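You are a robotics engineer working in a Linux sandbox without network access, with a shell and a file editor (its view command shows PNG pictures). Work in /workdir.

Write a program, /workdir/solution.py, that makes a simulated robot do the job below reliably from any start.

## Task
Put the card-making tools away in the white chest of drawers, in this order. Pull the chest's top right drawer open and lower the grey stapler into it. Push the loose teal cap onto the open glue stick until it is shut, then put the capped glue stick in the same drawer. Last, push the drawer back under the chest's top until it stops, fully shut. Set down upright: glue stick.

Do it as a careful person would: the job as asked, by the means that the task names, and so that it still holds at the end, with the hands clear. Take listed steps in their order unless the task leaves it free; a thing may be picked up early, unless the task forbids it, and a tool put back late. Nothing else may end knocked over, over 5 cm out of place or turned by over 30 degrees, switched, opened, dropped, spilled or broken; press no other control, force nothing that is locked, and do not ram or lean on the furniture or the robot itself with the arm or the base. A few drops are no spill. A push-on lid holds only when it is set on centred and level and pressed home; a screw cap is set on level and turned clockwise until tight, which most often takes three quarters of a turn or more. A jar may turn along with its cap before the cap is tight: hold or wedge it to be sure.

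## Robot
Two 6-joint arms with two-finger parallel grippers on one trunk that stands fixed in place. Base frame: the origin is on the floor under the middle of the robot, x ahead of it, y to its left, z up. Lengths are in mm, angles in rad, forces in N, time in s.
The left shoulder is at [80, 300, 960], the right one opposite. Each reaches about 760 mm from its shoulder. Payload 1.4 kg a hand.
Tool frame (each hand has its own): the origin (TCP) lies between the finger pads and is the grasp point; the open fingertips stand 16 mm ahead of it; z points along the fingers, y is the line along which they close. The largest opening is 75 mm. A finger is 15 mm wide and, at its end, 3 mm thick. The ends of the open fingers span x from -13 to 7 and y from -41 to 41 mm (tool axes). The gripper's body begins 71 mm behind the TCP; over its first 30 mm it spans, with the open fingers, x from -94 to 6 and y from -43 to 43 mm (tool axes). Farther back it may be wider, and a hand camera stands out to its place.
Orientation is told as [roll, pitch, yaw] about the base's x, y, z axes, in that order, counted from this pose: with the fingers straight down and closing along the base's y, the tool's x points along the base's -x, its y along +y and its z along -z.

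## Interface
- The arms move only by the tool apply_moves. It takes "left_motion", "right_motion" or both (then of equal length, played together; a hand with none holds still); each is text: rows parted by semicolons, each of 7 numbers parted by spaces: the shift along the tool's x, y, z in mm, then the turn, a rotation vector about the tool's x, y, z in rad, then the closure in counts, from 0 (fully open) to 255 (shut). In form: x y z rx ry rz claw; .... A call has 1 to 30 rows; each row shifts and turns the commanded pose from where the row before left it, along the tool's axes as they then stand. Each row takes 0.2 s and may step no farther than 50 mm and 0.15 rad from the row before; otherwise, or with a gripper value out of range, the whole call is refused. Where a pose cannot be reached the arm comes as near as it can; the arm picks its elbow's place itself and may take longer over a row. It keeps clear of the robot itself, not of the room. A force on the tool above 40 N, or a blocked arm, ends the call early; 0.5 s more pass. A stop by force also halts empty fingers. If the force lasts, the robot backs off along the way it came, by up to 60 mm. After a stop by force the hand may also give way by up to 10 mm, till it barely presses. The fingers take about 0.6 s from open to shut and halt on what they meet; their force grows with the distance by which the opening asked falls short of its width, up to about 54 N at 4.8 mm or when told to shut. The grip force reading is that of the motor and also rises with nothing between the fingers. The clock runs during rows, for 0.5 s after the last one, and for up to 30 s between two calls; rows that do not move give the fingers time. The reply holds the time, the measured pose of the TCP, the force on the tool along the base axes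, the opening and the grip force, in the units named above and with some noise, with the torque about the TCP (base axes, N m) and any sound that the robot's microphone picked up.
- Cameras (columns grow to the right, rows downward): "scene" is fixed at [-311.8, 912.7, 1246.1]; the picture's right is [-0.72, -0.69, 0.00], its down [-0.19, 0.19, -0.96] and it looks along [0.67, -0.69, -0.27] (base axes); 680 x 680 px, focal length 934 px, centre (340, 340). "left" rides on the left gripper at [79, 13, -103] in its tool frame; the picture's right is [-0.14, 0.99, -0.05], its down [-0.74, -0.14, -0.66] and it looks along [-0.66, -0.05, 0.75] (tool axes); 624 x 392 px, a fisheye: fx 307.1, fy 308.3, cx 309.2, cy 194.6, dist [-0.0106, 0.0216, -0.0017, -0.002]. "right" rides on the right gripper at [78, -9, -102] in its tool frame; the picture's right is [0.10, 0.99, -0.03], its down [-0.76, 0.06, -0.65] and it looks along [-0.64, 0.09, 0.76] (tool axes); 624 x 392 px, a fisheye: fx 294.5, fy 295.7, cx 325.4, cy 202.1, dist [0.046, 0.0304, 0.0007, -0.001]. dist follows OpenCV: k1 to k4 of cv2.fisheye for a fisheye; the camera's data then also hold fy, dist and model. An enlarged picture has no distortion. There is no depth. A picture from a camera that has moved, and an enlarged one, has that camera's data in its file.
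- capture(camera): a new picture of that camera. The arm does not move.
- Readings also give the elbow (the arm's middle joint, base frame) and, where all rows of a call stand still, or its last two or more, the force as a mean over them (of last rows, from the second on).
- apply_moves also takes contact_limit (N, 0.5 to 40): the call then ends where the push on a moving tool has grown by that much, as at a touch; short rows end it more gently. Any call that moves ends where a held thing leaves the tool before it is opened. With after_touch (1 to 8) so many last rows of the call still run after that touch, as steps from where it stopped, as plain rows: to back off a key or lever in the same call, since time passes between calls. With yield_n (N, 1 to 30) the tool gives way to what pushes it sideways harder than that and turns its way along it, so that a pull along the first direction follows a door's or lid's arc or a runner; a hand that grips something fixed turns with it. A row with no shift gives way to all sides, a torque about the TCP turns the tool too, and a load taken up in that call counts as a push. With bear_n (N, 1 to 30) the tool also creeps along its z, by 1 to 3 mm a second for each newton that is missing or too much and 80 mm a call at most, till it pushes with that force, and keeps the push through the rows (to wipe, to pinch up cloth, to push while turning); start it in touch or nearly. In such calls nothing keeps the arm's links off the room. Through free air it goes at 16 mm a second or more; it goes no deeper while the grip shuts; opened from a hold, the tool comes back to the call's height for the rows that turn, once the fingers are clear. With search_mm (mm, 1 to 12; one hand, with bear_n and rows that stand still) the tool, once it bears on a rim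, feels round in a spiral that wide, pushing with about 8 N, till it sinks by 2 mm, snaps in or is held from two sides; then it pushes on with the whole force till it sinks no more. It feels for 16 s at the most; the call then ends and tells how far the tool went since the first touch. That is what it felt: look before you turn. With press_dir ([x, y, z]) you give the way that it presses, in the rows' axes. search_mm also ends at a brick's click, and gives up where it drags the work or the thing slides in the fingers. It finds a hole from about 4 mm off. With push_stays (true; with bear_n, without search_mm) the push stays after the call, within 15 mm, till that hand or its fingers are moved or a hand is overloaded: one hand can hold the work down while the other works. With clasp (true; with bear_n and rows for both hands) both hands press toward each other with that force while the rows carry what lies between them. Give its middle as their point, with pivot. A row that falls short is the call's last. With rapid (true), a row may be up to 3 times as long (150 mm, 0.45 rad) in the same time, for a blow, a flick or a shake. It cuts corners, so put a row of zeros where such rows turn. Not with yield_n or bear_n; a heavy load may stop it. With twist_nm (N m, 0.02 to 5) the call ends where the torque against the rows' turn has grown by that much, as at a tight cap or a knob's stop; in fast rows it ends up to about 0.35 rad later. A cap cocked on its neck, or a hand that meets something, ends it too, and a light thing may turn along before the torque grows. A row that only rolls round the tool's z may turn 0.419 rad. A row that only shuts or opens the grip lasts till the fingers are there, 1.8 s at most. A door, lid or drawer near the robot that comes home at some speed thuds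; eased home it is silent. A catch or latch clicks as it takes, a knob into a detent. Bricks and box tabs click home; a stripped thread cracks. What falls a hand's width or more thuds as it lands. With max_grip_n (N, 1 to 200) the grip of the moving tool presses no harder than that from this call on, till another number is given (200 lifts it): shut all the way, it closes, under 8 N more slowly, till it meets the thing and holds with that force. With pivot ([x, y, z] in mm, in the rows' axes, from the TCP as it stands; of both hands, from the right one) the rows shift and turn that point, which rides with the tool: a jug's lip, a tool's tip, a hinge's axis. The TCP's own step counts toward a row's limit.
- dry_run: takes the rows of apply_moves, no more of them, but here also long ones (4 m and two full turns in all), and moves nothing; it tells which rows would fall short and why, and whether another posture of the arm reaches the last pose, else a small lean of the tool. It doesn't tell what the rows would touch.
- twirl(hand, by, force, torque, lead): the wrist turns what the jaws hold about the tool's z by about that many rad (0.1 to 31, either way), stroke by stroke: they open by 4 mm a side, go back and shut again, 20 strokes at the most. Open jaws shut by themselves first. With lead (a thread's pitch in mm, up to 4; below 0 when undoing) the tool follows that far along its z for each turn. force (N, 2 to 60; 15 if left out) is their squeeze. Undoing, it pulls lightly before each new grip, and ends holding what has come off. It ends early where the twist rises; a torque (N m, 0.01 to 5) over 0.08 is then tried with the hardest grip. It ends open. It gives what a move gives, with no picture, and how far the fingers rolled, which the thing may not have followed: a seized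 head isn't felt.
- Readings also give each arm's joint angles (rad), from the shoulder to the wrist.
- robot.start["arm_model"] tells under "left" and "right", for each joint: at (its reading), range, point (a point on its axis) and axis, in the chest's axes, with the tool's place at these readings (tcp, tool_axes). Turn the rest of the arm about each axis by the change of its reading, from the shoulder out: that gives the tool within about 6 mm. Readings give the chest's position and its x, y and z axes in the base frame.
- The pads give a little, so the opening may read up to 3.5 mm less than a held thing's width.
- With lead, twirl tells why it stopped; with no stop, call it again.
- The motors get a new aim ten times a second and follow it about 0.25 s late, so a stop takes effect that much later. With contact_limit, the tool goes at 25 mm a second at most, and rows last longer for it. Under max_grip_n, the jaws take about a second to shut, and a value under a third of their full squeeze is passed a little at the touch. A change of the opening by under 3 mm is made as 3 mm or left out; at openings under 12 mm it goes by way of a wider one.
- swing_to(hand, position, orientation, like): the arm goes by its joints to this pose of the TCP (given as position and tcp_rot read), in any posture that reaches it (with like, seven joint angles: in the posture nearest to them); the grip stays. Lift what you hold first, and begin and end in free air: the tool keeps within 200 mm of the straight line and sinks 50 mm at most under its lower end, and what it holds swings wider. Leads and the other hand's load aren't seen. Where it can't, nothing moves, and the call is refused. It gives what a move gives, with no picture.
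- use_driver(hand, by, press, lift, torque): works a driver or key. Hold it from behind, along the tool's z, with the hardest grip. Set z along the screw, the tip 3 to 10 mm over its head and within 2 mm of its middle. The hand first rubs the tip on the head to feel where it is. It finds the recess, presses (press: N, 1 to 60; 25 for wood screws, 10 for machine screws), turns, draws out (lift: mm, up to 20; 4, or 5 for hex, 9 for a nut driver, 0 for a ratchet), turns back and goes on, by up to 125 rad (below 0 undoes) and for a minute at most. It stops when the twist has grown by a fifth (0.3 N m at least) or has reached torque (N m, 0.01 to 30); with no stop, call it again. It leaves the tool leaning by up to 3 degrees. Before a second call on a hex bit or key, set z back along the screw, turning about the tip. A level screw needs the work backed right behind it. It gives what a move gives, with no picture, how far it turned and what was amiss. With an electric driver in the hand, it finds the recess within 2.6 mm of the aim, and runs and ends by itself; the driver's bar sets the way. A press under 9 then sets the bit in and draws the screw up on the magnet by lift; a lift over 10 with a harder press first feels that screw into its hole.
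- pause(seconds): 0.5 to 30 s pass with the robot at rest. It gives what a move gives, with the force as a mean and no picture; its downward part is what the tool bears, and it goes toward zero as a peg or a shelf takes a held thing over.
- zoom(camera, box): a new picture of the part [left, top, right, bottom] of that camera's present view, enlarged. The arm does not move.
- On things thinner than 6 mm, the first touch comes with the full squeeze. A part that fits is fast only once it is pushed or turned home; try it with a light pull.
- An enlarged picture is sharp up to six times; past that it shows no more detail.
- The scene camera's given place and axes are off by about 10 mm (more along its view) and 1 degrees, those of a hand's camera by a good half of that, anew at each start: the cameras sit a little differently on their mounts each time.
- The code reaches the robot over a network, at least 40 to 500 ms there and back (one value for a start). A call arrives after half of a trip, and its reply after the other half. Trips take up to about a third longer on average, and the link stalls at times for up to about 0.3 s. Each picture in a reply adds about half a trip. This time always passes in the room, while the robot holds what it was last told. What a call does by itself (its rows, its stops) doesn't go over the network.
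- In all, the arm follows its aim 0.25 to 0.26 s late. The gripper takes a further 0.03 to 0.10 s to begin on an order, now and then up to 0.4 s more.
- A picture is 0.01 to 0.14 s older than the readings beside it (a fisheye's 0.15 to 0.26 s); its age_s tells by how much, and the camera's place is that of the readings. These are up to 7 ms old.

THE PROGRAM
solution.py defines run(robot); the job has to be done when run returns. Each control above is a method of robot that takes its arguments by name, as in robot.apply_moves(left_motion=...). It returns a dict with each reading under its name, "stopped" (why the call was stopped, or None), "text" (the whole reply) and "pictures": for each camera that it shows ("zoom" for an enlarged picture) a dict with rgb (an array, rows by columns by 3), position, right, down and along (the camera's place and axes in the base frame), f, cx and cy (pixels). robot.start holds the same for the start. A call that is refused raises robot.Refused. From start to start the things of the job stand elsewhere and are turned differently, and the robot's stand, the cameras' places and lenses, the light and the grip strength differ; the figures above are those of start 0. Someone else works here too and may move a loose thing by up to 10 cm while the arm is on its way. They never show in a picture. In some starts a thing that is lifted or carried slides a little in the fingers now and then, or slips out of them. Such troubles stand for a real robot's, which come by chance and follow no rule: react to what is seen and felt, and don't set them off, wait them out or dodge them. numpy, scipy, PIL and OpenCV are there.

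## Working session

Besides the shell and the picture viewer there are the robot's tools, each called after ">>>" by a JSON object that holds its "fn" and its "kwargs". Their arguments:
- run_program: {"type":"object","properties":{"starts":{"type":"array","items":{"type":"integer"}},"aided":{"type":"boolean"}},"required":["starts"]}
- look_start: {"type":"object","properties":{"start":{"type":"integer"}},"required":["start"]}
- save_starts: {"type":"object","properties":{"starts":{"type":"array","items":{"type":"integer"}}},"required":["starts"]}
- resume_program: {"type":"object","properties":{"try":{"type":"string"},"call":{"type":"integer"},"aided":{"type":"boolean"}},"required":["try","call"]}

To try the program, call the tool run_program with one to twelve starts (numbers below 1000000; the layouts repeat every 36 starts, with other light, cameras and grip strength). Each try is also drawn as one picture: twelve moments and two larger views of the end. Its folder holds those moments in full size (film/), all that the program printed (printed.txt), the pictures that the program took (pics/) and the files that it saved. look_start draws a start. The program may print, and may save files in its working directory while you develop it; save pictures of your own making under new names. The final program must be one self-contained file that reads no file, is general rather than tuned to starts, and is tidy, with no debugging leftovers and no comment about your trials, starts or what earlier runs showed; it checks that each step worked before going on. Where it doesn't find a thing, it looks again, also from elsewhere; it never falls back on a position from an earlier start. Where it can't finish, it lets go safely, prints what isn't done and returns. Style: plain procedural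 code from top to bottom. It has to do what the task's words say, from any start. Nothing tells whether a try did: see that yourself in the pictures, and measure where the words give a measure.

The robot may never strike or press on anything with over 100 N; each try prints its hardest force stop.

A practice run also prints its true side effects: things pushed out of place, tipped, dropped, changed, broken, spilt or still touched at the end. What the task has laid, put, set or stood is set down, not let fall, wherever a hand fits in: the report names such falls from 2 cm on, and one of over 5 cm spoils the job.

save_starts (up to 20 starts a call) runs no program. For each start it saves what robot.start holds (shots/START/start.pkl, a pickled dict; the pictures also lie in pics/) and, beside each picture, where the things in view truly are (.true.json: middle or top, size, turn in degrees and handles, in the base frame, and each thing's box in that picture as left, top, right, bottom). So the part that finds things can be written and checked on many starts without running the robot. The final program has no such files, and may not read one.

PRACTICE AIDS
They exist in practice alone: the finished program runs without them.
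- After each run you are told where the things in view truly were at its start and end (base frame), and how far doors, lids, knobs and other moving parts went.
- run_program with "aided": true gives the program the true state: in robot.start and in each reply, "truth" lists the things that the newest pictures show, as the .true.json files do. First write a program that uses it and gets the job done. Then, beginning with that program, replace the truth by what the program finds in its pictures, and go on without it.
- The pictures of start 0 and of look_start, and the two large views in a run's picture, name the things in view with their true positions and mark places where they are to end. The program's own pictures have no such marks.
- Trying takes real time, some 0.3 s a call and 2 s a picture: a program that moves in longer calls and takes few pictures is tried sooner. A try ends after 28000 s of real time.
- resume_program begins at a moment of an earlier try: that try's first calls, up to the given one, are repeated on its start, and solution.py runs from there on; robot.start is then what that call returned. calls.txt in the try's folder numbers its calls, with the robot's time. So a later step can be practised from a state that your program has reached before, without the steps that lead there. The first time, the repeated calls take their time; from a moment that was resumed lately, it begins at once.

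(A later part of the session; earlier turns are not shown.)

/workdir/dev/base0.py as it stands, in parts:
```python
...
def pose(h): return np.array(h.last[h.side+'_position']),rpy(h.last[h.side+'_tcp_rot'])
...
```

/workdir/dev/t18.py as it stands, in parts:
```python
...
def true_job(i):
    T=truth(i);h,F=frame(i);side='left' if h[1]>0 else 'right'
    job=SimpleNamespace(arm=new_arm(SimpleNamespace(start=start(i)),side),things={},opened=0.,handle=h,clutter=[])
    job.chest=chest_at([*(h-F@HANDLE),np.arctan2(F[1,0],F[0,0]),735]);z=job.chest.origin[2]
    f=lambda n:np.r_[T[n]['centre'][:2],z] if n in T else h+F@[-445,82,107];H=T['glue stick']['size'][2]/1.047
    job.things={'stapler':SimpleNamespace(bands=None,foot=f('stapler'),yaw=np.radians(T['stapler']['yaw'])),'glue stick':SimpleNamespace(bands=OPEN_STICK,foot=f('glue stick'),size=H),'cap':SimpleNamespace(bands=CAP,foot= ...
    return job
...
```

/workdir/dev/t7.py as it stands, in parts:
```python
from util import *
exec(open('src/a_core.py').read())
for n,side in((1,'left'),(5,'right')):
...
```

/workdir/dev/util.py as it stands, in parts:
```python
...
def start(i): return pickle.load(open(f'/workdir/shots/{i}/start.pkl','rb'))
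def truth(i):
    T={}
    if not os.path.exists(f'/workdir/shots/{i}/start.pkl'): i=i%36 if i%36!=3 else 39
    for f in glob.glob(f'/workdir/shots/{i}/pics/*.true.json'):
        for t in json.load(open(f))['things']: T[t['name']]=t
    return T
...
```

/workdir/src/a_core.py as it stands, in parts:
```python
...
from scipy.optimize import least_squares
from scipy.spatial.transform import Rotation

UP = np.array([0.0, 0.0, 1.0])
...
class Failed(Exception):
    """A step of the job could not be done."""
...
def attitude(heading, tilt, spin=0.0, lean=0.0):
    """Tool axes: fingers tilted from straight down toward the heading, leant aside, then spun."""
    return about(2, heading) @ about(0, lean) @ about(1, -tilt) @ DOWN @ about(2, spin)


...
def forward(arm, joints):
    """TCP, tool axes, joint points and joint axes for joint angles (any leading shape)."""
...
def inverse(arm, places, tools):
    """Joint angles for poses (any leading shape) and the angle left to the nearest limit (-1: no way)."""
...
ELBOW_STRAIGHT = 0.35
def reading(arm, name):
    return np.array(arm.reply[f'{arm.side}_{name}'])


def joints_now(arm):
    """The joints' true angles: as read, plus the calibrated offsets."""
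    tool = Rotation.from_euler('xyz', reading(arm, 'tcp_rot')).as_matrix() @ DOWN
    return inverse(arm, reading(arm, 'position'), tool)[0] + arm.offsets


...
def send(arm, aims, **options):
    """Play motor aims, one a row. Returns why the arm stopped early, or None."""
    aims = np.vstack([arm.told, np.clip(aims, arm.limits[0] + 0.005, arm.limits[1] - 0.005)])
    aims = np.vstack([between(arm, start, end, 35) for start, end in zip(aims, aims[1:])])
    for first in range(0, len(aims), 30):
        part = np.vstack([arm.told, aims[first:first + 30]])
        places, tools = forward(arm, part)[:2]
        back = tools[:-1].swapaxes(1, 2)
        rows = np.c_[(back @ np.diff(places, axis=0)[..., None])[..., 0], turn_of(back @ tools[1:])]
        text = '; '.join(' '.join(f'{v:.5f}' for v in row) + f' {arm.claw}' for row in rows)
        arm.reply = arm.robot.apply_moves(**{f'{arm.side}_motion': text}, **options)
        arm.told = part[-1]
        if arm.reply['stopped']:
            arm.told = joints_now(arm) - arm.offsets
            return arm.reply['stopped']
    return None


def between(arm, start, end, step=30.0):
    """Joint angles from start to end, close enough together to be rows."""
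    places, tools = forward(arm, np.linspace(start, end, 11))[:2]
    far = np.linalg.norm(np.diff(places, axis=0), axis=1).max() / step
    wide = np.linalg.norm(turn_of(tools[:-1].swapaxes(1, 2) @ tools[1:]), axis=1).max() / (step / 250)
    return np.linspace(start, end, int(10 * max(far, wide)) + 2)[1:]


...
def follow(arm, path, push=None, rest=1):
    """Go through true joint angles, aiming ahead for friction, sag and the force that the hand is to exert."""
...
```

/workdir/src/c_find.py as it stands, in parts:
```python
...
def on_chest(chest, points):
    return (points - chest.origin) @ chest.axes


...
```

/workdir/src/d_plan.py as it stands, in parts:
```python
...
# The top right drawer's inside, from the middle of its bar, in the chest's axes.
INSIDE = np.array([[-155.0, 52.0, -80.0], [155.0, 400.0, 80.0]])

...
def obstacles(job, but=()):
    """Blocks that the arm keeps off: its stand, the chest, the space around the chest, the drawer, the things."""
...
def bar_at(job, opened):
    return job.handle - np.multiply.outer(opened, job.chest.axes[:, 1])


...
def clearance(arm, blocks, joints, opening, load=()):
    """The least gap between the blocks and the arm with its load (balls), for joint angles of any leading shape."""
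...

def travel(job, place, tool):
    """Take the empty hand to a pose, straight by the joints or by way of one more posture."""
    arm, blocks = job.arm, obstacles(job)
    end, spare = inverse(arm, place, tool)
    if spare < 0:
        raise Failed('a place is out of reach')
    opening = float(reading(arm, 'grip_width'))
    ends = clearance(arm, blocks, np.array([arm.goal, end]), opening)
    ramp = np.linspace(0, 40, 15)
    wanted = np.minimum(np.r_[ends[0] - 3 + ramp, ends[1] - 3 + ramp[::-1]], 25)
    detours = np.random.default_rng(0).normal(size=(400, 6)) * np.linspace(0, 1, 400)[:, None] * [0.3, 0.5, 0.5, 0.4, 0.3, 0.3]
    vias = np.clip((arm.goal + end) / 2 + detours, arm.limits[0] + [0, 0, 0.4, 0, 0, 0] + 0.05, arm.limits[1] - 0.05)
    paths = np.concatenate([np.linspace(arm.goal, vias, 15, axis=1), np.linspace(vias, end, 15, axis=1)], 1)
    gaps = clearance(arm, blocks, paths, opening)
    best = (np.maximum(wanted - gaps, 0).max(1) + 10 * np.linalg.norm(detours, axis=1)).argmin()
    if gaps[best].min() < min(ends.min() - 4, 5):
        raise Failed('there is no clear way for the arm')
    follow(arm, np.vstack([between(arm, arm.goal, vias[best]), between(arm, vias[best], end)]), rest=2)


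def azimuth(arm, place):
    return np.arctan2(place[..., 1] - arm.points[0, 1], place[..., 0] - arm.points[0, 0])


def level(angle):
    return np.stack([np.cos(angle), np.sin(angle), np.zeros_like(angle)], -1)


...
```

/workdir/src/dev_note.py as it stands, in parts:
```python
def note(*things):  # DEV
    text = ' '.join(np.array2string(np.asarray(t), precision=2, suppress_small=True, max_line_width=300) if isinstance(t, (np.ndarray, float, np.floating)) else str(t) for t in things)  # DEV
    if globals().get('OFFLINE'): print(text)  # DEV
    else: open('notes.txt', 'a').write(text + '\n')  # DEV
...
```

```bash
cd /workdir; cat dev/util.py dev/load.py dev/t18.py dev/t12.py dev/e6.py dev/x_common.py dev/sheet.py; ls runs/011*; cat runs/011_start14/calls.txt | head -80 | cut -c1-200
```

```text
import pickle,json,glob,os,sys,numpy as np,cv2
sys.path.insert(0,'/workdir/dev')
from kin import *
from sheet import sheet
np.set_printoptions(precision=2,suppress=True,linewidth=170)
def start(i): return pickle.load(open(f'/workdir/shots/{i}/start.pkl','rb'))
def truth(i):
    T={}
    if not os.path.exists(f'/workdir/shots/{i}/start.pkl'): i=i%36 if i%36!=3 else 39
    for f in glob.glob(f'/workdir/shots/{i}/pics/*.true.json'):
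        for t in json.load(open(f))['things']: T[t['name']]=t
    return T
def frame(i):
    """origin at handle; columns: right, inward, up"""
    T=truth(i);d=T['top right craft chest drawer']
    h=np.array(d['handles'][0])
    if 'top left craft chest drawer' in T:
        l=T['top left craft chest drawer'];u=h-l['handles'][0]+np.array(d['centre'])-l['centre']
    else: u=np.cross([0,0,1],d['axis'])
    u=u/np.linalg.norm(u)
    return h,np.c_[u,np.cross([0,0,1],u),[0,0,1]]
def camR(c): return np.c_[c['right'],c['down'],c['along']]
def ray(c,px):
    d=camR(c)@np.array([(px[0]-c['cx'])/c['f'],(px[1]-c['cy'])/c['f'],1]);return np.array(c['position']),d/np.linalg.norm(d)
def tri(rays):
    A=sum(np.eye(3)-np.outer(d,d) for o,d in rays);b=sum((np.eye(3)-np.outer(d,d))@o for o,d in rays)
    x=np.linalg.solve(A,b);return x,[round(np.linalg.norm(np.cross(x-o,d)),1) for o,d in rays]
ALL=[i if i!=3 else 39 for i in range(36)]
from util import *
import time
OFFLINE=True
for f in sorted(glob.glob('/workdir/src/*.py')): exec(compile(open(f).read(),f,'exec'))
SV=[1,2,5,8,9,13,15,20,22,25,26,46]
def survey_log(n,run='007'):
    L=pickle.load(open(f'/workdir/runs/{run}_start{n}/log.pkl','rb'))
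    side=[list(r['pictures'])[0] for t,r in L if t=='v'][0]
    arm=new_arm(SimpleNamespace(start=L[0][1]),side)
    return arm,[as_view(arm,r['pictures'][side]) for t,r in L if t=='v']
def calibrated(n):
    f=f'/workdir/dev/cal{n}.pkl'
    if not os.path.exists(f):
        arm,views=survey_log(n);calibrate(arm,views);pickle.dump((arm,views),open(f,'wb'))
    arm,views=pickle.load(open(f,"rb"))
    arm.white=white_of([v.rgb for v in views])
    for v in views: add_colour_maps(v,arm.white)
    return arm,views
def draw(v,pts=(),k=2,col=(255,0,0),im=None,r=1,gain=1.3):
    if im is None: im=cv2.resize(np.clip(v.rgb*gain,0,255).astype(np.uint8),None,fx=k,fy=k,interpolation=cv2.INTER_CUBIC)
    if len(pts):
      for p in project(v,np.reshape(pts,(-1,3))):
        if abs(p).max()<5000:cv2.circle(im,tuple(np.round(((p+.5)*k-.5)*16).astype(int).tolist()),int(r*16),col,-1,cv2.LINE_AA,4)
    return im
from load import *
def true_job(i):
    T=truth(i);h,F=frame(i);side='left' if h[1]>0 else 'right'
    job=SimpleNamespace(arm=new_arm(SimpleNamespace(start=start(i)),side),things={},opened=0.,handle=h,clutter=[])
    job.chest=chest_at([*(h-F@HANDLE),np.arctan2(F[1,0],F[0,0]),735]);z=job.chest.origin[2]
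    f=lambda n:np.r_[T[n]['centre'][:2],z] if n in T else h+F@[-445,82,107];H=T['glue stick']['size'][2]/1.047
    job.things={'stapler':SimpleNamespace(bands=None,foot=f('stapler'),yaw=np.radians(T['stapler']['yaw'])),'glue stick':SimpleNamespace(bands=OPEN_STICK,foot=f('glue stick'),size=H),'cap':SimpleNamespace(bands=CAP,foot=f('glue stick cap'),size=H)}
    return job
if __name__=='__main__':
  for i in (0,1,4,14,9,25,5,6,12,15,17,18,20,21,23,26,28):
    t=time.time();print(i,end=' ');plan_pull(true_job(i))
  print(time.time()-t)
from load import *
OFFLINE=False
N=[]
import load;load.note=lambda *a:N.append(a)
for n in SV:
    arm,views=calibrated(n);h,F=frame(n);t=time.time();N.clear()
    L=pickle.load(open(f'/workdir/runs/007_start{n}/log.pkl','rb'));T={t['name']:t for _,r in L for t in r.get('truth',[])}
    c=find_chest(arm,views);pickle.dump(c,open(f'/workdir/dev/chest{n}.pkl','wb'))
    G=top_grid(c);s=find_round(views,OPEN_STICK,G,(84,90,96));k=find_round(views,CAP,G,(90,));st=find_stapler(views,G)
    if s is None or k is None: print(n,N);continue
    pickle.dump((s,k,st),open(f'/workdir/dev/things{n}.pkl','wb'))
    tr=lambda name:((np.array(T[name]['centre'])-h)@F)*[1,1,0]
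    print(n,'W%.0f %.2f'%(c.width,N[0][-1]),'stick',(on_chest(c,s[:3])-tr('glue stick')).round(1),'%.1f/%d %.2f %.2f'%(s[3],T['glue stick']['size'][2],N[1][2],N[1][-1]),'cap',(on_chest(c,k[:3])-tr('glue stick cap')).round(1),'%.1f %.2f %.2f'%(k[3],N[2][2],N[2][-1]),
      'stap',(on_chest(c,st[0])-tr('stapler')).round(0)[:2],round((np.degrees(np.arctan2(st[1][1],st[1][0]))-T['stapler']['yaw']+90)%180-90),'%.2f'%N[3][1],round(time.time()-t,1))
def run(robot):
    arm,views=begin(robot);chest=find_chest(arm,views);G=top_grid(chest)
    tr={t['name']:t for t in robot.start['truth']};g=np.array(tr['glue stick']['centre'])
    G[...,2]=tr['glue stick']['foot_top_z'][0]
    s=find_round(views,OPEN_STICK,G,(80,86,92));k=find_round(views,CAP,G,(s[3]*.95,))
    H=s[3];log=[]
    tilt=next(t for t in np.arange(.25,1.4,.05) if inverse(arm,s[:3]+UP*(H+60),attitude(azimuth(arm,s[:3]),t))[1]>.1);note('tilt',tilt)
    R=attitude(azimuth(arm,k[:3]),tilt);p=k[:3]+UP*.26*H
    swing(arm,p+UP*100,R);grip(arm,50);log.append(('cap',zoom_at(arm,k[:3]+15*UP,90)));glide(arm,p+UP*40,R);log.append(('cap',zoom_at(arm,k[:3]+15*UP,90)))
    k,seen=fit_outline([x[1] for x in log],round_outline(CAP),k,[8,8,3,3,1e-3,1e-3],(8,3,1.5,.7));note('cap',k,seen);p=k[:3]+UP*.26*H
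    glide(arm,p,R,8);note(pose_now(arm)[0]-p)
    log.append(('cap',zoom_at(arm,k[:3]+15*UP,90)))
    k2,seen=fit_outline([x[1] for x in log],round_outline(CAP),k,[8,8,3,3,1e-3,1e-3],(3,1.5,.7));note('cap',k2,seen)
    note('grip',grip(arm,0,200),tru(arm.reply,'glue stick cap'))
    v=zoom_at(arm,k[:3]+15*UP,90);log.append(('held',v))
    P,Rn=pose_now(arm);rel=(k2[:3]-P)@Rn;rel[1]=0;note('rel',rel)
    glide(arm,p+UP*115,R)
    R=attitude(azimuth(arm,s[:3]),tilt);a=azimuth(arm,s[:3])
    p=s[:3]+UP*(H+10)-R@rel
    glide(arm,p+UP*10,R);look(arm)
    def T():
        t={t['name']:t for t in arm.reply['truth']};c,g=t['glue stick cap'],t['glue stick']
        return np.r_[np.array(c['centre'])-g['centre'],c['tilt'],g['tilt']].astype(int)
    for cone,circle in [(.1,0),(0,5),(.07,4)]*3+[(.1,0)]:
        glide(arm,p,R,6)
        for i in range(8):
            d=T()
            if i==0:log.append(('over',zoom_at(arm,s[:3]+H*UP*.8,150),arm.reply['truth']))
            if np.abs(d[:2]).sum()<=1:break
            p=p-d[:3]*[.7,.7,0];glide(arm,p+UP*8,R,8,rest=0);glide(arm,p,R,3)
        glide(arm,p-UP*24,R,3);d1=T()
        ph=np.linspace(0,4*np.pi,25)[1:,None];amp=np.clip(np.minimum(ph,4*np.pi-ph)/2,0,1);dr=np.c_[np.cos(ph),np.sin(ph),0*ph]*amp
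        Rs=turn(np.cross(dr,UP)*cone)@R;mouth=p-UP*27+R@rel+dr*circle
        q,sp=inverse(arm,mouth-Rs@rel,Rs);follow(arm,q,rest=2)
        note(cone,circle,i,d,d1,T(),reading(arm,'ft_force'),sp.min(),pose_now(arm)[0]-p)
    for f in np.arange(3,34,3):
        q=inverse(arm,np.r_[p[:2],pose_now(arm)[0][2]],R)[0]
        st=send(arm,np.linspace(arm.told,q-arm.offsets+arm.sag+arm.lead+give_under(arm,q,pose_now(arm)[0]+R@rel*[1,1,0],-f*UP),4)[[1,2,3,3]])
        note('F',f,st,pose_now(arm)[0]-p,turn_of(pose_now(arm)[1]@R.T),reading(arm,'ft_force'),T(),[l for l in arm.reply['text'].split('\n') if 'sound' in l.lower() or 'click' in l or 'short' in l])
        if st:break
    log.append(('pressed',zoom_at(arm,s[:3]+H*UP*.7,130)))
    send(arm,np.linspace(arm.told,q-arm.offsets+arm.sag,15)[1:]);arm.goal=q
    note('rest',pose_now(arm)[0]-p,reading(arm,'ft_force'),T());log.append(('rest',zoom_at(arm,s[:3]+H*UP*.7,130)))
    glide(arm,p,R,5);note(T())
    log.append(('lift',zoom_at(arm,s[:3]+H*UP,130)))
    arm.robot=None;pickle.dump((arm,views,log,s,k),open('log.pkl','wb'))


import pickle
SURVEY=[(.2,270,1040,0,.25,0,0),(.1,320,1120,0,.5,.3,0),(0,230,1010,0,.15,-.35,.2),(-.1,310,1050,0,.35,-.7,-.15),
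(-.2,270,1070,0,.3,0,-.35),(-.3,220,1020,0,.25,.6,0),(-.4,310,1080,0,.4,.5,.35),(-.55,260,1010,0,.15,0,.3),(-.7,280,1110,0,.45,-.4,.1),(-.8,300,1020,0,.3,-.6,0),(-.9,270,1030,0,.2,0,0),(-.9,310,1070,0,.4,-.2,.4)]
def swing(arm,place,tool):
    q,sp=inverse(arm,place,tool)
    assert sp>=0,(place,sp)
    st=follow(arm,between(arm,arm.goal,q),rest=2)
    if st:print('STOP',st)
def begin(robot):
    tr={t['name']:t for t in robot.start['truth']}
    g=np.array(tr['glue stick']['centre']);side='left' if g[1]>0 else 'right'
    arm=new_arm(robot,side)
    b=arm.points[0]*[1,1,0];a0=np.arctan2(*(g-b)[1::-1])
    p,R=pose_now(arm);az=np.arctan2(*(p-b)[1::-1])
    glide(arm,p+UP*max(0,1010-p[2]),turn(.35*np.array([np.sin(az),-np.cos(az),0]))@R,20)
    views=[]
    for da,r,z,dh,tilt,spin,lean in SURVEY:
        a=a0+da;swing(arm,b+[r*np.cos(a),r*np.sin(a),z],attitude(a+dh,tilt,spin,lean));views.append(look(arm))
    calibrate(arm,views);arm.goal=arm.goal+arm.offsets
    return arm,views
def azimuth(arm,p):return np.arctan2(*(p-arm.points[0])[1::-1])
def scene_zoom(robot,p,size):
    c=robot.start['pictures']['scene'];l=(np.array(p)-c['position'])@camera_axes(c);x,y=l[:2]/l[2]*c['f']+[c['cx'],c['cy']];h=size/2*c['f']/l[2]
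    x,y=np.clip([x,y],h,680-h)
    return robot.zoom(camera='scene',box=[int(x-h),int(y-h),int(x+h),int(y+h)])
def tru(r,*names):
    T={t['name']:t for t in r['truth']}
    return ' '.join(str((T[n]['centre'],T[n].get('tilt',T[n].get('now')))) for n in names if n in T)
def zoom_at(arm,point,size):
    whole=arm.robot.start['pictures'][arm.side]
    v=SimpleNamespace(dist=whole['dist'],focal=np.array([whole['f'],whole['fy']]),centre=np.array([whole['cx'],whole['cy']]))
    v.place,v.axes=camera_pose(arm,joints_now(arm)-arm.offsets)
    h=min(195,size/2*whole['f']/np.linalg.norm(point-v.place));c=np.clip(project(v,point),h,np.array([624,392])-h)
    return as_view(arm,arm.robot.zoom(camera=arm.side,box=[int(x) for x in np.r_[c-h,c+h]])['pictures']['zoom'])
def settle(arm,place,tool,back,tol=.7,n=8):
    q=inverse(arm,place,tool)[0]
    for k in range(n):
        e=q-joints_now(arm);d=pose_now(arm)[0]-place
        note('settle',e*1000,d)
        if np.linalg.norm(d[:2])<tol and abs(d[2])<2:return
        arm.sag=arm.sag+e*(k>0)
        away=inverse(arm,place+back,tool)[0]+[.02,0,0,0,.02,.02]
        follow(arm,np.vstack([np.linspace(q,away,3)[1:],away,np.linspace(away,q,4)[1:]]))
import sys,os
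from PIL import Image, ImageDraw
def sheet(files,n,w,name='/workdir/v.png'):
    ims=[Image.open(f).convert('RGB') if isinstance(f,str) else Image.fromarray(f) for f in files]
    ims=[im.resize((w,int(im.height*w/im.width)),Image.LANCZOS) for im in ims]
    hs=[max(im.height for im in ims[i:i+n]) for i in range(0,len(ims),n)]
    S=Image.new('RGB',(n*w,sum(hs)))
    for k,im in enumerate(ims):
        if isinstance(files[k],str): ImageDraw.Draw(im).text((3,3),os.path.basename(files[k])[:-4],fill=(255,255,0),font_size=14)
        S.paste(im,((k%n)*w,sum(hs[:k//n])))
    S.save(name)
if __name__=='__main__': sheet(sys.argv[3:],int(sys.argv[1]),int(sys.argv[2]))
runs/011_start14:
calls.txt
film
film.png
notes.txt
pics
printed.txt
solution.py

runs/011_start17:
calls.txt
film
film.png
notes.txt
pics
printed.txt
solution.py
1 3.7 s apply_moves
2 4.1 s capture
3 6.5 s apply_moves
4 6.8 s capture
5 9.4 s apply_moves
6 9.7 s capture
7 12.1 s apply_moves
8 12.5 s capture
9 15.3 s apply_moves
10 15.6 s capture
11 18.6 s apply_moves
12 18.9 s capture
13 21.2 s apply_moves
14 21.5 s capture
15 23.7 s apply_moves
16 24.0 s capture
17 26.4 s apply_moves
18 26.8 s capture
19 29.0 s apply_moves
20 29.3 s capture
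21 32.1 s apply_moves
22 32.5 s capture
23 34.7 s apply_moves
24 35.0 s capture
25 45.1 s apply_moves
26 50.5 s apply_moves
27 50.8 s capture
28 53.2 s apply_moves
29 54.5 s apply_moves
30 55.7 s apply_moves
31 56.0 s capture
32 57.6 s apply_moves
33 59.5 s apply_moves
34 60.7 s apply_moves
35 62.0 s apply_moves
36 63.2 s apply_moves
37 65.1 s apply_moves
38 66.9 s apply_moves
39 68.7 s apply_moves
40 70.4 s apply_moves
41 72.0 s apply_moves
42 73.7 s apply_moves
43 75.3 s apply_moves
44 76.9 s apply_moves
45 78.6 s apply_moves
46 80.2 s apply_moves
47 81.8 s apply_moves
48 83.5 s apply_moves
49 85.1 s apply_moves
50 86.3 s apply_moves
51 87.4 s apply_moves
52 88.8 s apply_moves
53 89.8 s apply_moves
54 90.2 s capture
55 91.9 s apply_moves
56 92.2 s capture
57 95.4 s apply_moves
58 95.8 s capture
59 98.4 s apply_moves
60 98.7 s capture
61 100.5 s apply_moves
62 102.1 s apply_moves
63 103.4 s apply_moves
64 104.6 s apply_moves
65 105.8 s apply_moves
66 107.1 s apply_moves
67 108.5 s apply_moves
68 110.7 s apply_moves
69 112.4 s apply_moves
70 114.0 s apply_moves
71 115.6 s apply_moves
72 117.5 s apply_moves
73 119.3 s apply_moves
74 121.2 s apply_moves
75 123.0 s apply_moves
76 125.0 s apply_moves
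77 127.1 s apply_moves
78 128.5 s apply_moves
79 129.8 s apply_moves
80 131.1 s apply_moves
```

```bash
cd /workdir; cat runs/011_start14/notes.txt | cut -c1-200; cat runs/011_start17/notes.txt | cut -c1-200
```

```text
calibrate 603 797 0.83 [ 0.    0.41 -0.33 -1.63  0.97 -4.73] [ 0.44  0.54 -0.57  0.6  -0.62 -0.08] 1.83
chest 573.34 [498.59 284.74 830.    -0.73 732.  ] [503.63 287.26 830.84  -0.73 724.46] 0.96
round 4 0.35 [408.88 422.05 833.39  86.36   0.    -0.  ] 0.83
round 1 0.39 [341.5  507.35 834.2   82.2    0.    -0.  ] 1.
stapler 1.19 [524.16 393.98 833.8 ] [0.07 1.   0.  ]
bar 0.5 0.24 -0.01
pull 1. 1.1 0.4 290.
bar 1. 0.29 -0.01
11.6 [1.24 1.81 1.4 ]
slide 0. 5.34 [ -1.39 -15.16  -0.79] [ 8.15  8.43 -4.7 ] 11.6 0.5
slide 2.73 7.43 [ -1.94 -17.91  -0.39] [ 5.68 12.66  0.  ] 11.6 1.6
slide 5.73 10.56 [ -2.08 -16.87  -0.38] [ 6.69 14.38 -0.3 ] 11.6 3.6
slide 8.73 38.09 [-3.01  7.52  0.36] [3.89 6.74 0.2 ] 11.6 32.0
slide 6.93 60.72 [-2.58  2.63  0.28] [4.13 6.02 0.7 ] 11.6 54.6
slide 6.1 82.49 [-2.24  1.77 -0.05] [ 1.27  6.8  -0.2 ] 11.6 76.3
slide 5.45 100.66 [-2.39 -1.83 -0.22] [-0.69  7.19 -0.4 ] 11.6 94.2
slide 5.51 118.72 [-2.27 -1.94 -0.36] [-1.    6.78  1.6 ] 11.6 112.4
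slide 5.6 137.58 [-2.12 -1.14 -0.41] [-4.87  7.19  2.8 ] 11.6 131.1
slide 5.53 156.44 [-1.85 -1.14 -0.87] [-3.23  7.46  2.7 ] 11.6 149.8
slide 5.46 174.21 [-1.88 -2.22 -0.89] [-4.61  8.1   2.6 ] 11.6 167.5
slide 5.6 192.62 [-1.97 -1.59 -0.5 ] [-6.16  8.18  3.7 ] 11.6 185.8
slide 5.62 210.97 [-1.83 -1.65 -1.11] [-4.68  8.03  2.8 ] 11.6 203.9
slide 5.65 229.31 [-1.88 -1.65 -1.54] [-3.97  8.14  3.1 ] 11.6 221.9
slide 5.68 248. [-1.5  -1.32 -1.6 ] [-4.53  8.31  2.9 ] 11.6 240.7
slide 5.64 266.82 [-1.42 -1.18 -1.73] [-4.4  9.5  3.8] 11.6 259.4
slide 5.58 283.5 [-1.23 -3.31 -2.28] [-4.17  9.7   3.3 ] 11.6 275.7
slide 5.94 293.2 [-1.34  0.2  -2.35] [-4.61  9.44  3.  ] 11.6 285.9
a place is out of reach
a place is out of reach
bar 280. 0.71 0.
0. [-71.   -15.23  -1.54]
slide 0. 273.88 [-12.89   0.68   1.88] [-4.04 -7.01  7.  ] 0. 247.1
slide 0. 255.71 [-14.51   1.83   2.19] [-1.61 -7.78  5.9 ] 0. 228.4
slide 0.07 235.88 [-14.17   0.17   2.45] [ 2.48 -8.27  4.9 ] 0. 208.3
slide 0. 212.22 [-14.38  -3.66   2.76] [ 0.95 -7.63  5.1 ] 0. 184.4
slide 0. 188.63 [-14.53  -3.59   2.7 ] [ 0.88 -7.55  5.2 ] 0. 160.9
slide 0. 162.84 [-14.41  -5.79   2.46] [ 1.29 -6.65  5.2 ] 0. 135.0
slide 0. 136.19 [-14.31  -6.65   2.89] [-0.04 -7.57  6.3 ] 0. 108.2
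slide 0. 105.97 [-14.25 -10.21   2.84] [-4.2  -7.29  7.7 ] 0. 78.1
slide 0. 71.49 [-14.24 -14.48   3.1 ] [-10.75  -7.94  10.  ] 0. 43.3
slide 0. 30.7 [-13.23 -20.79  -1.27] [-10.45  -7.67  11.8 ] 0. -0.0
slide 0. 27.06 [-12.95  16.36  -7.69] [ -2.97 -10.89  11.3 ] 0. -0.0
slide 2.97 28.43 [-10.88  21.37  -2.49] [ -4.02 -14.8   11.3 ] 0. -0.0
slide 5.97 27.86 [-11.76  19.43  -3.31] [ -0.28 -13.72   6.5 ] 0. -0.0
slide 8.97 26.48 [-11.06  18.62  -3.51] [ -1.59 -18.4    8.3 ] 0. -0.0
slide 11.97 25.71 [-11.17  19.23  -3.33] [-10.78 -22.38  11.7 ] 0. -0.0
slide 14.97 24.42 [-9.78 18.71 -4.52] [  1.06 -23.28   7.2 ] 0. -0.0
slide 17.97 22.78 [-10.04  18.36  -4.45] [  3.93 -25.41   6.3 ] 0. -0.0
slide 20.97 22.66 [-9.75 19.89 -4.73] [ -0.09 -27.82   6.6 ] 0. -0.0
slide 23.97 20.73 [-7.4  18.06 -2.63] [ -3.3  -32.33   8.7 ] 0. -0.0
slide 26.97 21.2 [-8.8  20.47 -5.05] [ -1.78 -31.77   9.3 ] 0. -0.0
calibrate 1618 2046 0.82 [ 0.    0.33 -0.38  0.18  0.34 -1.32] [ 0.43 -0.39  0.12 -0.43 -0.24 -0.5 ] 1.93
chest 532.19 [ 378.1  -592.94  845.     -2.36  732.  ] [ 377.79 -593.16  847.04   -2.34  737.32] 0.97
round 4 0.29 [ 563.14 -558.77  850.12   85.33    0.      0.  ] 0.89
round 1 0.33 [ 609.49 -430.21  849.5    77.79   -0.      0.  ] 1.
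stapler 1.07 [ 435.28 -624.38  849.81] [ 0.59 -0.81  0.  ]
bar 0.5 0.29 0.
pull 0.89 1.3 -0.3 190.
bar -7. 0.47 -0.1
11.5 [0.23 0.31 0.92]
slide 0. 5.77 [ -1.5  -14.73   0.1 ] [ 0.85 14.91 -7.5 ] 11.5 1.8
slide 2.65 11.87 [ -1.43 -13.91   0.61] [-1.74 16.71  0.  ] 11.5 7.9
slide 5.13 24.9 [-1.53 -6.97  0.72] [-2.46 10.43  1.  ] 11.5 21.4
slide 6.22 39.98 [-0.81 -4.92  0.93] [-1.46 11.12  0.2 ] 11.5 35.9
slide 6.9 56.48 [-0.64 -3.49  0.95] [-0.19 10.96 -0.4 ] 11.5 52.2
slide 7.3 74.49 [-0.24 -2.    0.67] [-1.03 11.54 -0.2 ] 11.5 69.9
slide 7.4 93. [ 0.12 -1.49  0.49] [-0.63 10.26 -0.8 ] 11.5 88.6
slide 7.4 110.47 [ 0.12 -2.53  0.41] [ 0.52 11.38 -0.6 ] 11.5 106.1
slide 7.61 128.87 [ 0.79 -1.6  -0.08] [1.63 9.66 0.5 ] 11.5 124.4
slide 7.63 148.05 [-0.31 -0.82 -0.58] [-1.35  9.14  0.9 ] 11.5 143.8
slide 7.49 166.76 [-0.3  -1.29 -1.02] [ 0.27  8.91 -0.2 ] 11.5 162.6
slide 7.45 185.26 [-0.04 -1.49 -1.5 ] [-0.93  8.99  0.9 ] 11.5 180.5
slide 7.45 190.19 [ 0.16 -2.81 -1.43] [-0.59  8.07  2.1 ] 11.5 185.5
there is no clear way for the arm
there is no clear way for the arm
there is no clear way for the arm
a place is out of reach
there is no clear way for the arm
```

```bash
cd /workdir; cat > dev/t19.py <<'E'
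from load import *
job,log,vs,o=pickle.load(open('/workdir/runs/011_start14/log.pkl','rb'))
arm=job.arm
for v in log+vs: print(v.read, forward(arm,v.read)[0])
print(arm.limits)
job.opened=o
mid=bar_at(job,job.opened/2);a=azimuth(arm,mid);print(mid,a,arm.points[0])
for da,dr,z,dh,t in ((0,20,1000,0,0.1),(.3,20,980,-.7,0.1),(-.15,20,980,.7,0),(0,-60,1010,0,-.1),(0,60,900,0,0)):
    p=arm.points[0]*[1,1,0]+level(a+da)*min(400,np.linalg.norm((mid-arm.points[0])[:2])+dr)+z*UP
    print(p,inverse(arm,p,attitude(a+da+dh,t)))
s=start(14)
for k in s:
    if k not in('pictures','arm_model'):print(k,s[k])
print(s['arm_model']['right'])
E
cd dev; python t19.py
```

```text
Traceback (most recent call last):
  File "/workdir/dev/t19.py", line 2, in <module>
    job,log,vs,o=pickle.load(open('/workdir/runs/011_start14/log.pkl','rb'))
                             ~~~~^^^^^^^^^^^^^^^^^^^^^^^^^^^^^^^^^^^^^^^^^^
FileNotFoundError: [Errno 2] No such file or directory: '/workdir/runs/011_start14/log.pkl'
```

View /workdir/runs/011_start14/film.png

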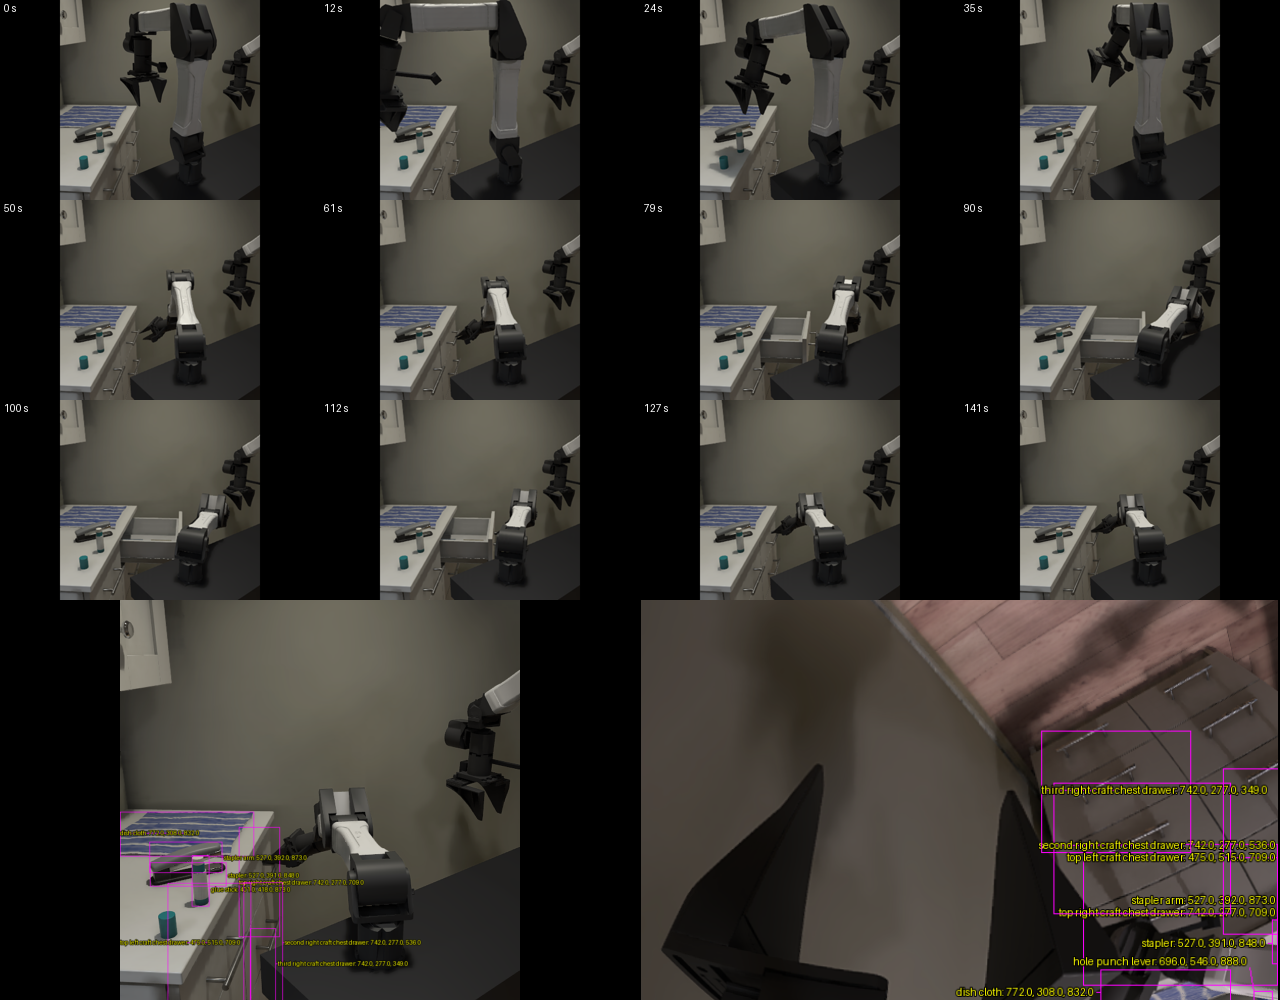

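```bash
cd /workdir; cat > solution.py <<'E'
def run(robot):
    s=robot.start
    print(s.get('text','')[:1500]); print(s.keys())
    for k in ('left_elbow','right_position','left_joint angles','right_joint angles','left_position'): print(k,s.get(k))
E
```

```text
(no output)
```

>>> {"fn": "resume_program", "kwargs": {"try": "011_start14", "call": 55}}

```text
start 14: the program ran to its end; ended at 92 s after 0 calls; force stops 0; side effects: the hand isn't clear of chest drawer8; picture: runs/012_start14/film.png
truly, at the start (base frame, mm): top right craft chest drawer middle [742.0, 277.0, 709.0], slid to 0.0 (shut 0.0, open 333.0); stapler middle [527.0, 391.0, 848.0], turned 82.0 degrees; glue stick middle [401.0, 418.0, 878.0], turned -16.0 degrees; glue stick cap middle [335.0, 503.0, 850.0], turned -51.0 degrees; stapler arm middle [527.0, 392.0, 873.0], turned to -0.0 degrees (shut 0.0, open 9.0); paper offcut middle [58.0, 485.0, 772.0], its own corners [[22.0, 436.0, 772.0], [111.0, 516.0, 772.0], [94.0, 535.0, 772.0], [6.0, 454.0, 772.0]], 100% lying open; walnut dye bottle middle [210.0, 673.0, 833.0], turned -69.0 degrees; top left craft chest drawer middle [475.0, 515.0, 709.0], slid to 0.0 (shut 0.0, open 333.0)
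truly, at the end (base frame, mm): top right craft chest drawer middle [552.0, 64.0, 709.0], slid to 285.9 (shut 0.0, open 333.0); stapler middle [527.0, 391.0, 848.0], turned 82.0 degrees; top right craft chest drawer inside top [589.0, 106.0, 675.0], turned -42.0 degrees; glue stick middle [401.0, 418.0, 878.0], turned -16.0 degrees; brick folder flap middle [529.0, 38.0, 678.0], turned to -0.0 degrees (shut 0.0, open 178.0); brick embossing folder middle [529.0, 38.0, 676.0], turned -42.0 degrees; wave folder flap middle [629.0, 150.0, 678.0], turned to -0.0 degrees (shut 0.0, open 178.0); wave embossing folder middle [629.0, 150.0, 676.0], turned -39.0 degrees
truly, parts that move: top right craft chest drawer slides from 0 (shut) to 333 (open) mm: 0 at the start, 0 to 285.9 on the way, 285.9 at the end; stapler arm turns from 0 (shut) to 9 (open) degrees: -0 at the start, -0 to -0 on the way, -0 at the end; top left craft chest drawer slides from 0 (shut) to 333 (open) mm: 0 at the start, 0 to 0 on the way, 0 at the end; hole punch lever turns from 0 (shut) to 16 (open) degrees: -0 at the start, -0 to -0 on the way, -0 at the end; second right craft chest drawer slides from 0 (shut) to 333 (open) mm: 0 at the start, 0 to 0 on the way, 0 at the end; third right craft chest drawer slides from 0 (shut) to 333 (open) mm: 0 at the start, 0 to 0 on the way, 0 at the end; second left craft chest drawer slides from 0 (shut) to 333 (open) mm: 0 at the start, 0 to 0 on the way, 0 at the end; brick folder flap turns from 0 (shut) to 178 (open) degrees: -0 at the start, -0 to -0 on the way, -0 at the end
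t: 91.9
left_position: [403.8, -87.3, 723.0]
left_tcp_rot: [1.082, -0.246, -1.087]
left_ft_force: [-0.7, 3.3, 1.0]
left_ft_torque: [0.2, -0.08, 0.01]
left_grip_width: 34.3
left_grip_force: 0.0
left_joint angles: [1.129, 1.487, 0.0, 0.73, 0.757, 2.662, 0.091]
left_elbow: [180.8, 43.8, 981.8]
left hand out of reach, approached as far as the arm can: row 1 (row 1: the arm would meet the other arm; short by 26.0 mm and 0.105 rad)
right_position: [305.7, -302.4, 884.4]
right_tcp_rot: [-0.005, 0.0, 0.0]
right_ft_force: [0.6, 0.9, 0.2]
right_ft_torque: [-0.01, 0.01, -0.01]
right_grip_width: 75.1
right_grip_force: 0.0
right_joint angles: [-0.005, 0.14, 0.0, 2.066, 0.935, 1.576, -0.005]
right_elbow: [117.1, -300.0, 1221.0]
left joints allow a turn about the tool's z of: [2.094, -1.92]
chest position: [0.2, -0.0, 960.2]
chest axes: [[1.0, 0.0, 0.0], [0.0, 1.0, 0.0], [0.0, 0.0, 1.0]]
dict_keys(['stopped', 'text', 't', 'left_position', 'left_tcp_rot', 'left_ft_force', 'left_ft_torque', 'left_grip_width', 'left_grip_force', 'left_joint angles', 'left_elbow', 'left hand out of reach, approached as far as the arm can', 'right_position', 'right_tcp_rot', 'right_ft_force', 'right_ft_torque', 'right_grip_width', 'right_grip_force', 'right_joint angles', 'right_elbow', "left joints allow a turn about the tool's z of", 'chest position', 'chest axes', 'pictures', 'arm_model'])
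left_elbow [180.8, 43.8, 981.8]
right_position [305.7, -302.4, 884.4]
left_joint angles [1.129, 1.487, 0.0, 0.73, 0.757, 2.662, 0.091]
right_joint angles [-0.005, 0.14, 0.0, 2.066, 0.935, 1.576, -0.005]
left_position [403.8, -87.3, 723.0]
```

```bash
cd /workdir
python - <<'E'
import re
p='src/a_core.py';s=open(p).read()
s=s.replace("""        if arm.reply['stopped']:
            arm.told = joints_now(arm) - arm.offsets
            return arm.reply['stopped']
""","""        if arm.reply['stopped'] or 'out of reach' in arm.reply['text']:
            arm.told = joints_now(arm) - arm.offsets
            note([line for line in arm.reply['text'].split('\\n') if 'out of reach' in line])  # DEV
            return arm.reply['stopped'] or 'the arm fell short of a pose'
""")
open(p,'w').write(s)
p='src/d_plan.py';s=open(p).read()
a=s.index('def travel(');b=s.index('def azimuth(')
s=s[:a]+'''def clear_way(arm, blocks, end, opening, load=()):
    """Joint angles from where the arm is to end, by way of as many random postures as it takes to keep clear."""
    ends = np.array([arm.goal, end])
    tightest = clearance(arm, blocks, ends, opening, load) - 3

    def is_clear(joints, margin):
        away = np.linalg.norm(joints[:, None] - ends, axis=2)
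        return clearance(arm, blocks, joints, opening, load) >= np.minimum((tightest + 2 * margin * away).min(1), margin)

    random = np.random.default_rng(0)
    for margin in (30, 18, 8):
        scatter = random.normal(size=(500, 6)) * random.uniform(0.03, 0.6, (500, 1))
        postures = np.linspace(*ends, 5)[random.choice([0, 0, 1, 2, 3, 4, 4], 500)] + scatter
        postures = np.clip(postures, arm.limits[0] + [0, 0, ELBOW_STRAIGHT, 0, 0, 0] + 0.08, arm.limits[1] - 0.08)
        postures = np.vstack([ends, postures[is_clear(postures, margin)]])
        lengths = np.linalg.norm(postures[:, None] - postures, axis=2) ** 1.3 + 0.05
        lengths[0, 1] = lengths[1, 0] = 0.01
        for _ in range(150):
            onward = dijkstra(lengths, indices=1, return_predecessors=True)[1]
            legs, at = [], 0
            while onward[at] >= 0:
                legs.append(between(arm, postures[at], postures[onward[at]], 20))
                if not is_clear(legs[-1], margin).all():
                    lengths[at, onward[at]] = lengths[onward[at], at] = np.inf
                    break
                at = onward[at]
            if at == 1:
                return np.vstack(legs)
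    raise Failed('there is no clear way for the arm')


def travel(job, place, tool):
    """Take the empty hand to a pose."""
    arm = job.arm
    end, spare = inverse(arm, place, tool)
    if spare < 0:
        raise Failed('a place is out of reach')
    follow(arm, clear_way(arm, obstacles(job), end, float(reading(arm, 'grip_width'))), rest=2)


'''+s[b:]
s=s.replace("[[-155.0, 52.0, -80.0], [155.0, 400.0, 80.0]]","[[-155.0, 52.0, -51.0], [155.0, 400.0, 80.0]]")
open(p,'w').write(s)
p='src/a_core.py';s=open(p).read()
s=s.replace("from scipy.spatial.transform","from scipy.sparse.csgraph import dijkstra\nfrom scipy.spatial.transform")
open(p,'w').write(s)
E
cat > dev/t19.py <<'E'
from t18 import *
for i in ALL:
    j=true_job(i);s=start(i);o='left' if j.arm.side=='right' else 'right'
    print(i,j.arm.side,s[j.arm.side+'_position'],'idle',s[o+'_position'],s[o+'_tcp_rot'],on_chest(j.chest,np.array(s[o+'_position'])).round(0))
T=truth(14)
for k in T:print(k,T[k].get('size'),T[k].get('foot_top_z'))
E
cd dev; python t19.py
```

```text
0 left [497.9, 299.2, 869.3] idle [300.6, -244.3, 1033.6] [0.353, -0.955, -0.18] [ 329. -467.  194.]
1 left [397.2, 298.6, 885.0] idle [299.3, -245.5, 884.1] [-0.002, -0.004, -0.009] [ 273. -486.   52.]
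2 left [189.7, 627.9, 892.4] idle [299.8, -244.1, 884.3] [0.007, -0.005, -0.002] [ 261. -522.   45.]
39 left [188.7, 624.6, 880.7] idle [301.8, -241.4, 1147.5] [0.366, -0.951, -0.178] [ 336. -664.  300.]
4 left [397.4, 297.4, 884.5] idle [304.8, -300.0, 884.2] [0.005, 0.0, 0.002] [ 256. -557.   49.]
5 right [396.8, -297.7, 884.0] idle [398.3, 300.5, 884.8] [-0.009, -0.007, -0.002] [-628. -751.   42.]
6 right [397.7, -300.0, 884.5] idle [396.0, 298.4, 885.4] [-0.007, 0.003, -0.007] [-722. -595.   37.]
7 left [496.4, 298.5, 864.0] idle [299.4, -246.8, 1033.4] [0.122, -0.478, -0.033] [ 311. -478.  194.]
8 left [397.9, 297.0, 885.1] idle [299.0, -244.2, 883.9] [0.005, -0.002, -0.003] [ 291. -512.   47.]
9 left [185.9, 623.2, 893.0] idle [299.5, -240.7, 1148.7] [0.374, -0.953, -0.178] [ 338. -620.  302.]
10 left [398.2, 297.5, 885.6] idle [300.2, -244.7, 884.8] [0.004, -0.009, 0.0] [ 293. -456.   53.]
11 left [292.3, 377.0, 1033.8] idle [300.4, -244.0, 1033.6] [0.368, -0.953, -0.188] [ 346. -642.  189.]
12 right [87.3, -642.1, 882.3] idle [398.8, 298.1, 884.7] [-0.005, -0.007, -0.009] [-714. -540.   41.]
13 left [393.9, 300.1, 891.4] idle [305.2, -298.2, 884.4] [0.005, 0.0, 0.009] [ 293. -458.   47.]
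14 left [270.2, 286.7, 1033.1] idle [305.7, -302.3, 884.4] [-0.005, 0.0, 0.0] [ 239. -565.   52.]
15 right [187.7, -626.2, 881.5] idle [397.3, 299.7, 884.8] [-0.007, -0.002, -0.003] [-650. -630.   40.]
16 left [399.2, 300.0, 885.6] idle [302.2, -245.7, 885.0] [-0.003, -0.014, 0.0] [ 283. -497.   46.]
17 right [85.9, -642.5, 882.1] idle [396.9, 299.8, 884.7] [0.005, 0.0, -0.007] [-641. -613.   36.]
18 right [86.2, -642.1, 882.2] idle [396.9, 297.8, 884.6] [-0.007, 0.0, -0.009] [-674. -640.   43.]
19 left [307.7, 302.6, 1027.8] idle [302.0, -245.4, 1035.5] [0.129, -0.494, -0.035] [ 317. -526.  198.]
20 right [85.9, -642.2, 882.1] idle [396.0, 297.9, 884.8] [-0.005, 0.003, -0.007] [-699. -600.   41.]
21 right [188.4, -627.6, 881.7] idle [396.7, 299.7, 885.0] [0.005, 0.002, -0.009] [-680. -626.   40.]
22 left [398.0, 300.8, 884.4] idle [296.1, -245.1, 884.0] [0.003, 0.012, 0.0] [ 295. -460.   50.]
23 right [85.9, -643.1, 881.9] idle [396.8, 300.2, 885.1] [0.007, 0.002, -0.006] [-676. -645.   37.]
24 left [397.0, 300.9, 885.5] idle [299.6, -244.1, 884.2] [-0.005, -0.005, 0.007] [ 271. -486.   46.]
25 left [188.3, 627.3, 882.9] idle [397.6, -300.7, 884.4] [0.007, -0.003, 0.0] [ 178. -983.   39.]
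26 right [396.2, -297.6, 884.1] idle [396.6, 300.6, 885.2] [-0.007, 0.0, 0.0] [-685. -730.   36.]
27 left [187.3, 624.9, 880.8] idle [301.9, -245.6, 1147.9] [0.356, -0.957, -0.189] [ 343. -633.  303.]
28 right [86.6, -642.2, 882.2] idle [393.7, 297.7, 890.6] [-0.007, 0.014, -0.009] [-672. -674.   46.]
29 left [187.8, 627.0, 882.2] idle [397.0, -302.8, 884.4] [-0.007, 0.0, 0.002] [ 209. -913.   41.]
30 left [305.0, 299.8, 1033.3] idle [299.6, -241.8, 1034.1] [0.138, -0.482, -0.025] [ 316. -493.  196.]
31 left [189.3, 627.0, 882.6] idle [398.1, -300.3, 884.3] [0.007, -0.005, 0.002] [ 253. -981.   41.]
32 left [498.7, 301.3, 889.8] idle [301.7, -246.1, 1149.1] [0.354, -0.96, -0.189] [ 325. -498.  310.]
33 left [308.0, 298.0, 886.8] idle [388.0, -219.3, 885.5] [0.005, -0.005, 0.005] [ 300. -386.   48.]
34 left [396.7, 297.7, 884.9] idle [299.0, -243.2, 884.4] [0.012, -0.002, -0.003] [ 266. -549.   50.]
35 left [306.2, 299.7, 1032.8] idle [300.0, -245.7, 1033.9] [0.129, -0.482, -0.04] [ 312. -493.  201.]
top right craft chest drawer None None
stapler [150.0, 38.0, 32.0] [832.0, 864.0]
glue stick [26.0, 26.0, 92.0] [832.0, 924.0]
glue stick cap [26.0, 26.0, 36.0] [832.0, 867.0]
stapler arm None None
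paper offcut None None
walnut dye bottle [68.0, 68.0, 122.0] [772.0, 894.0]
top left craft chest drawer None None
```

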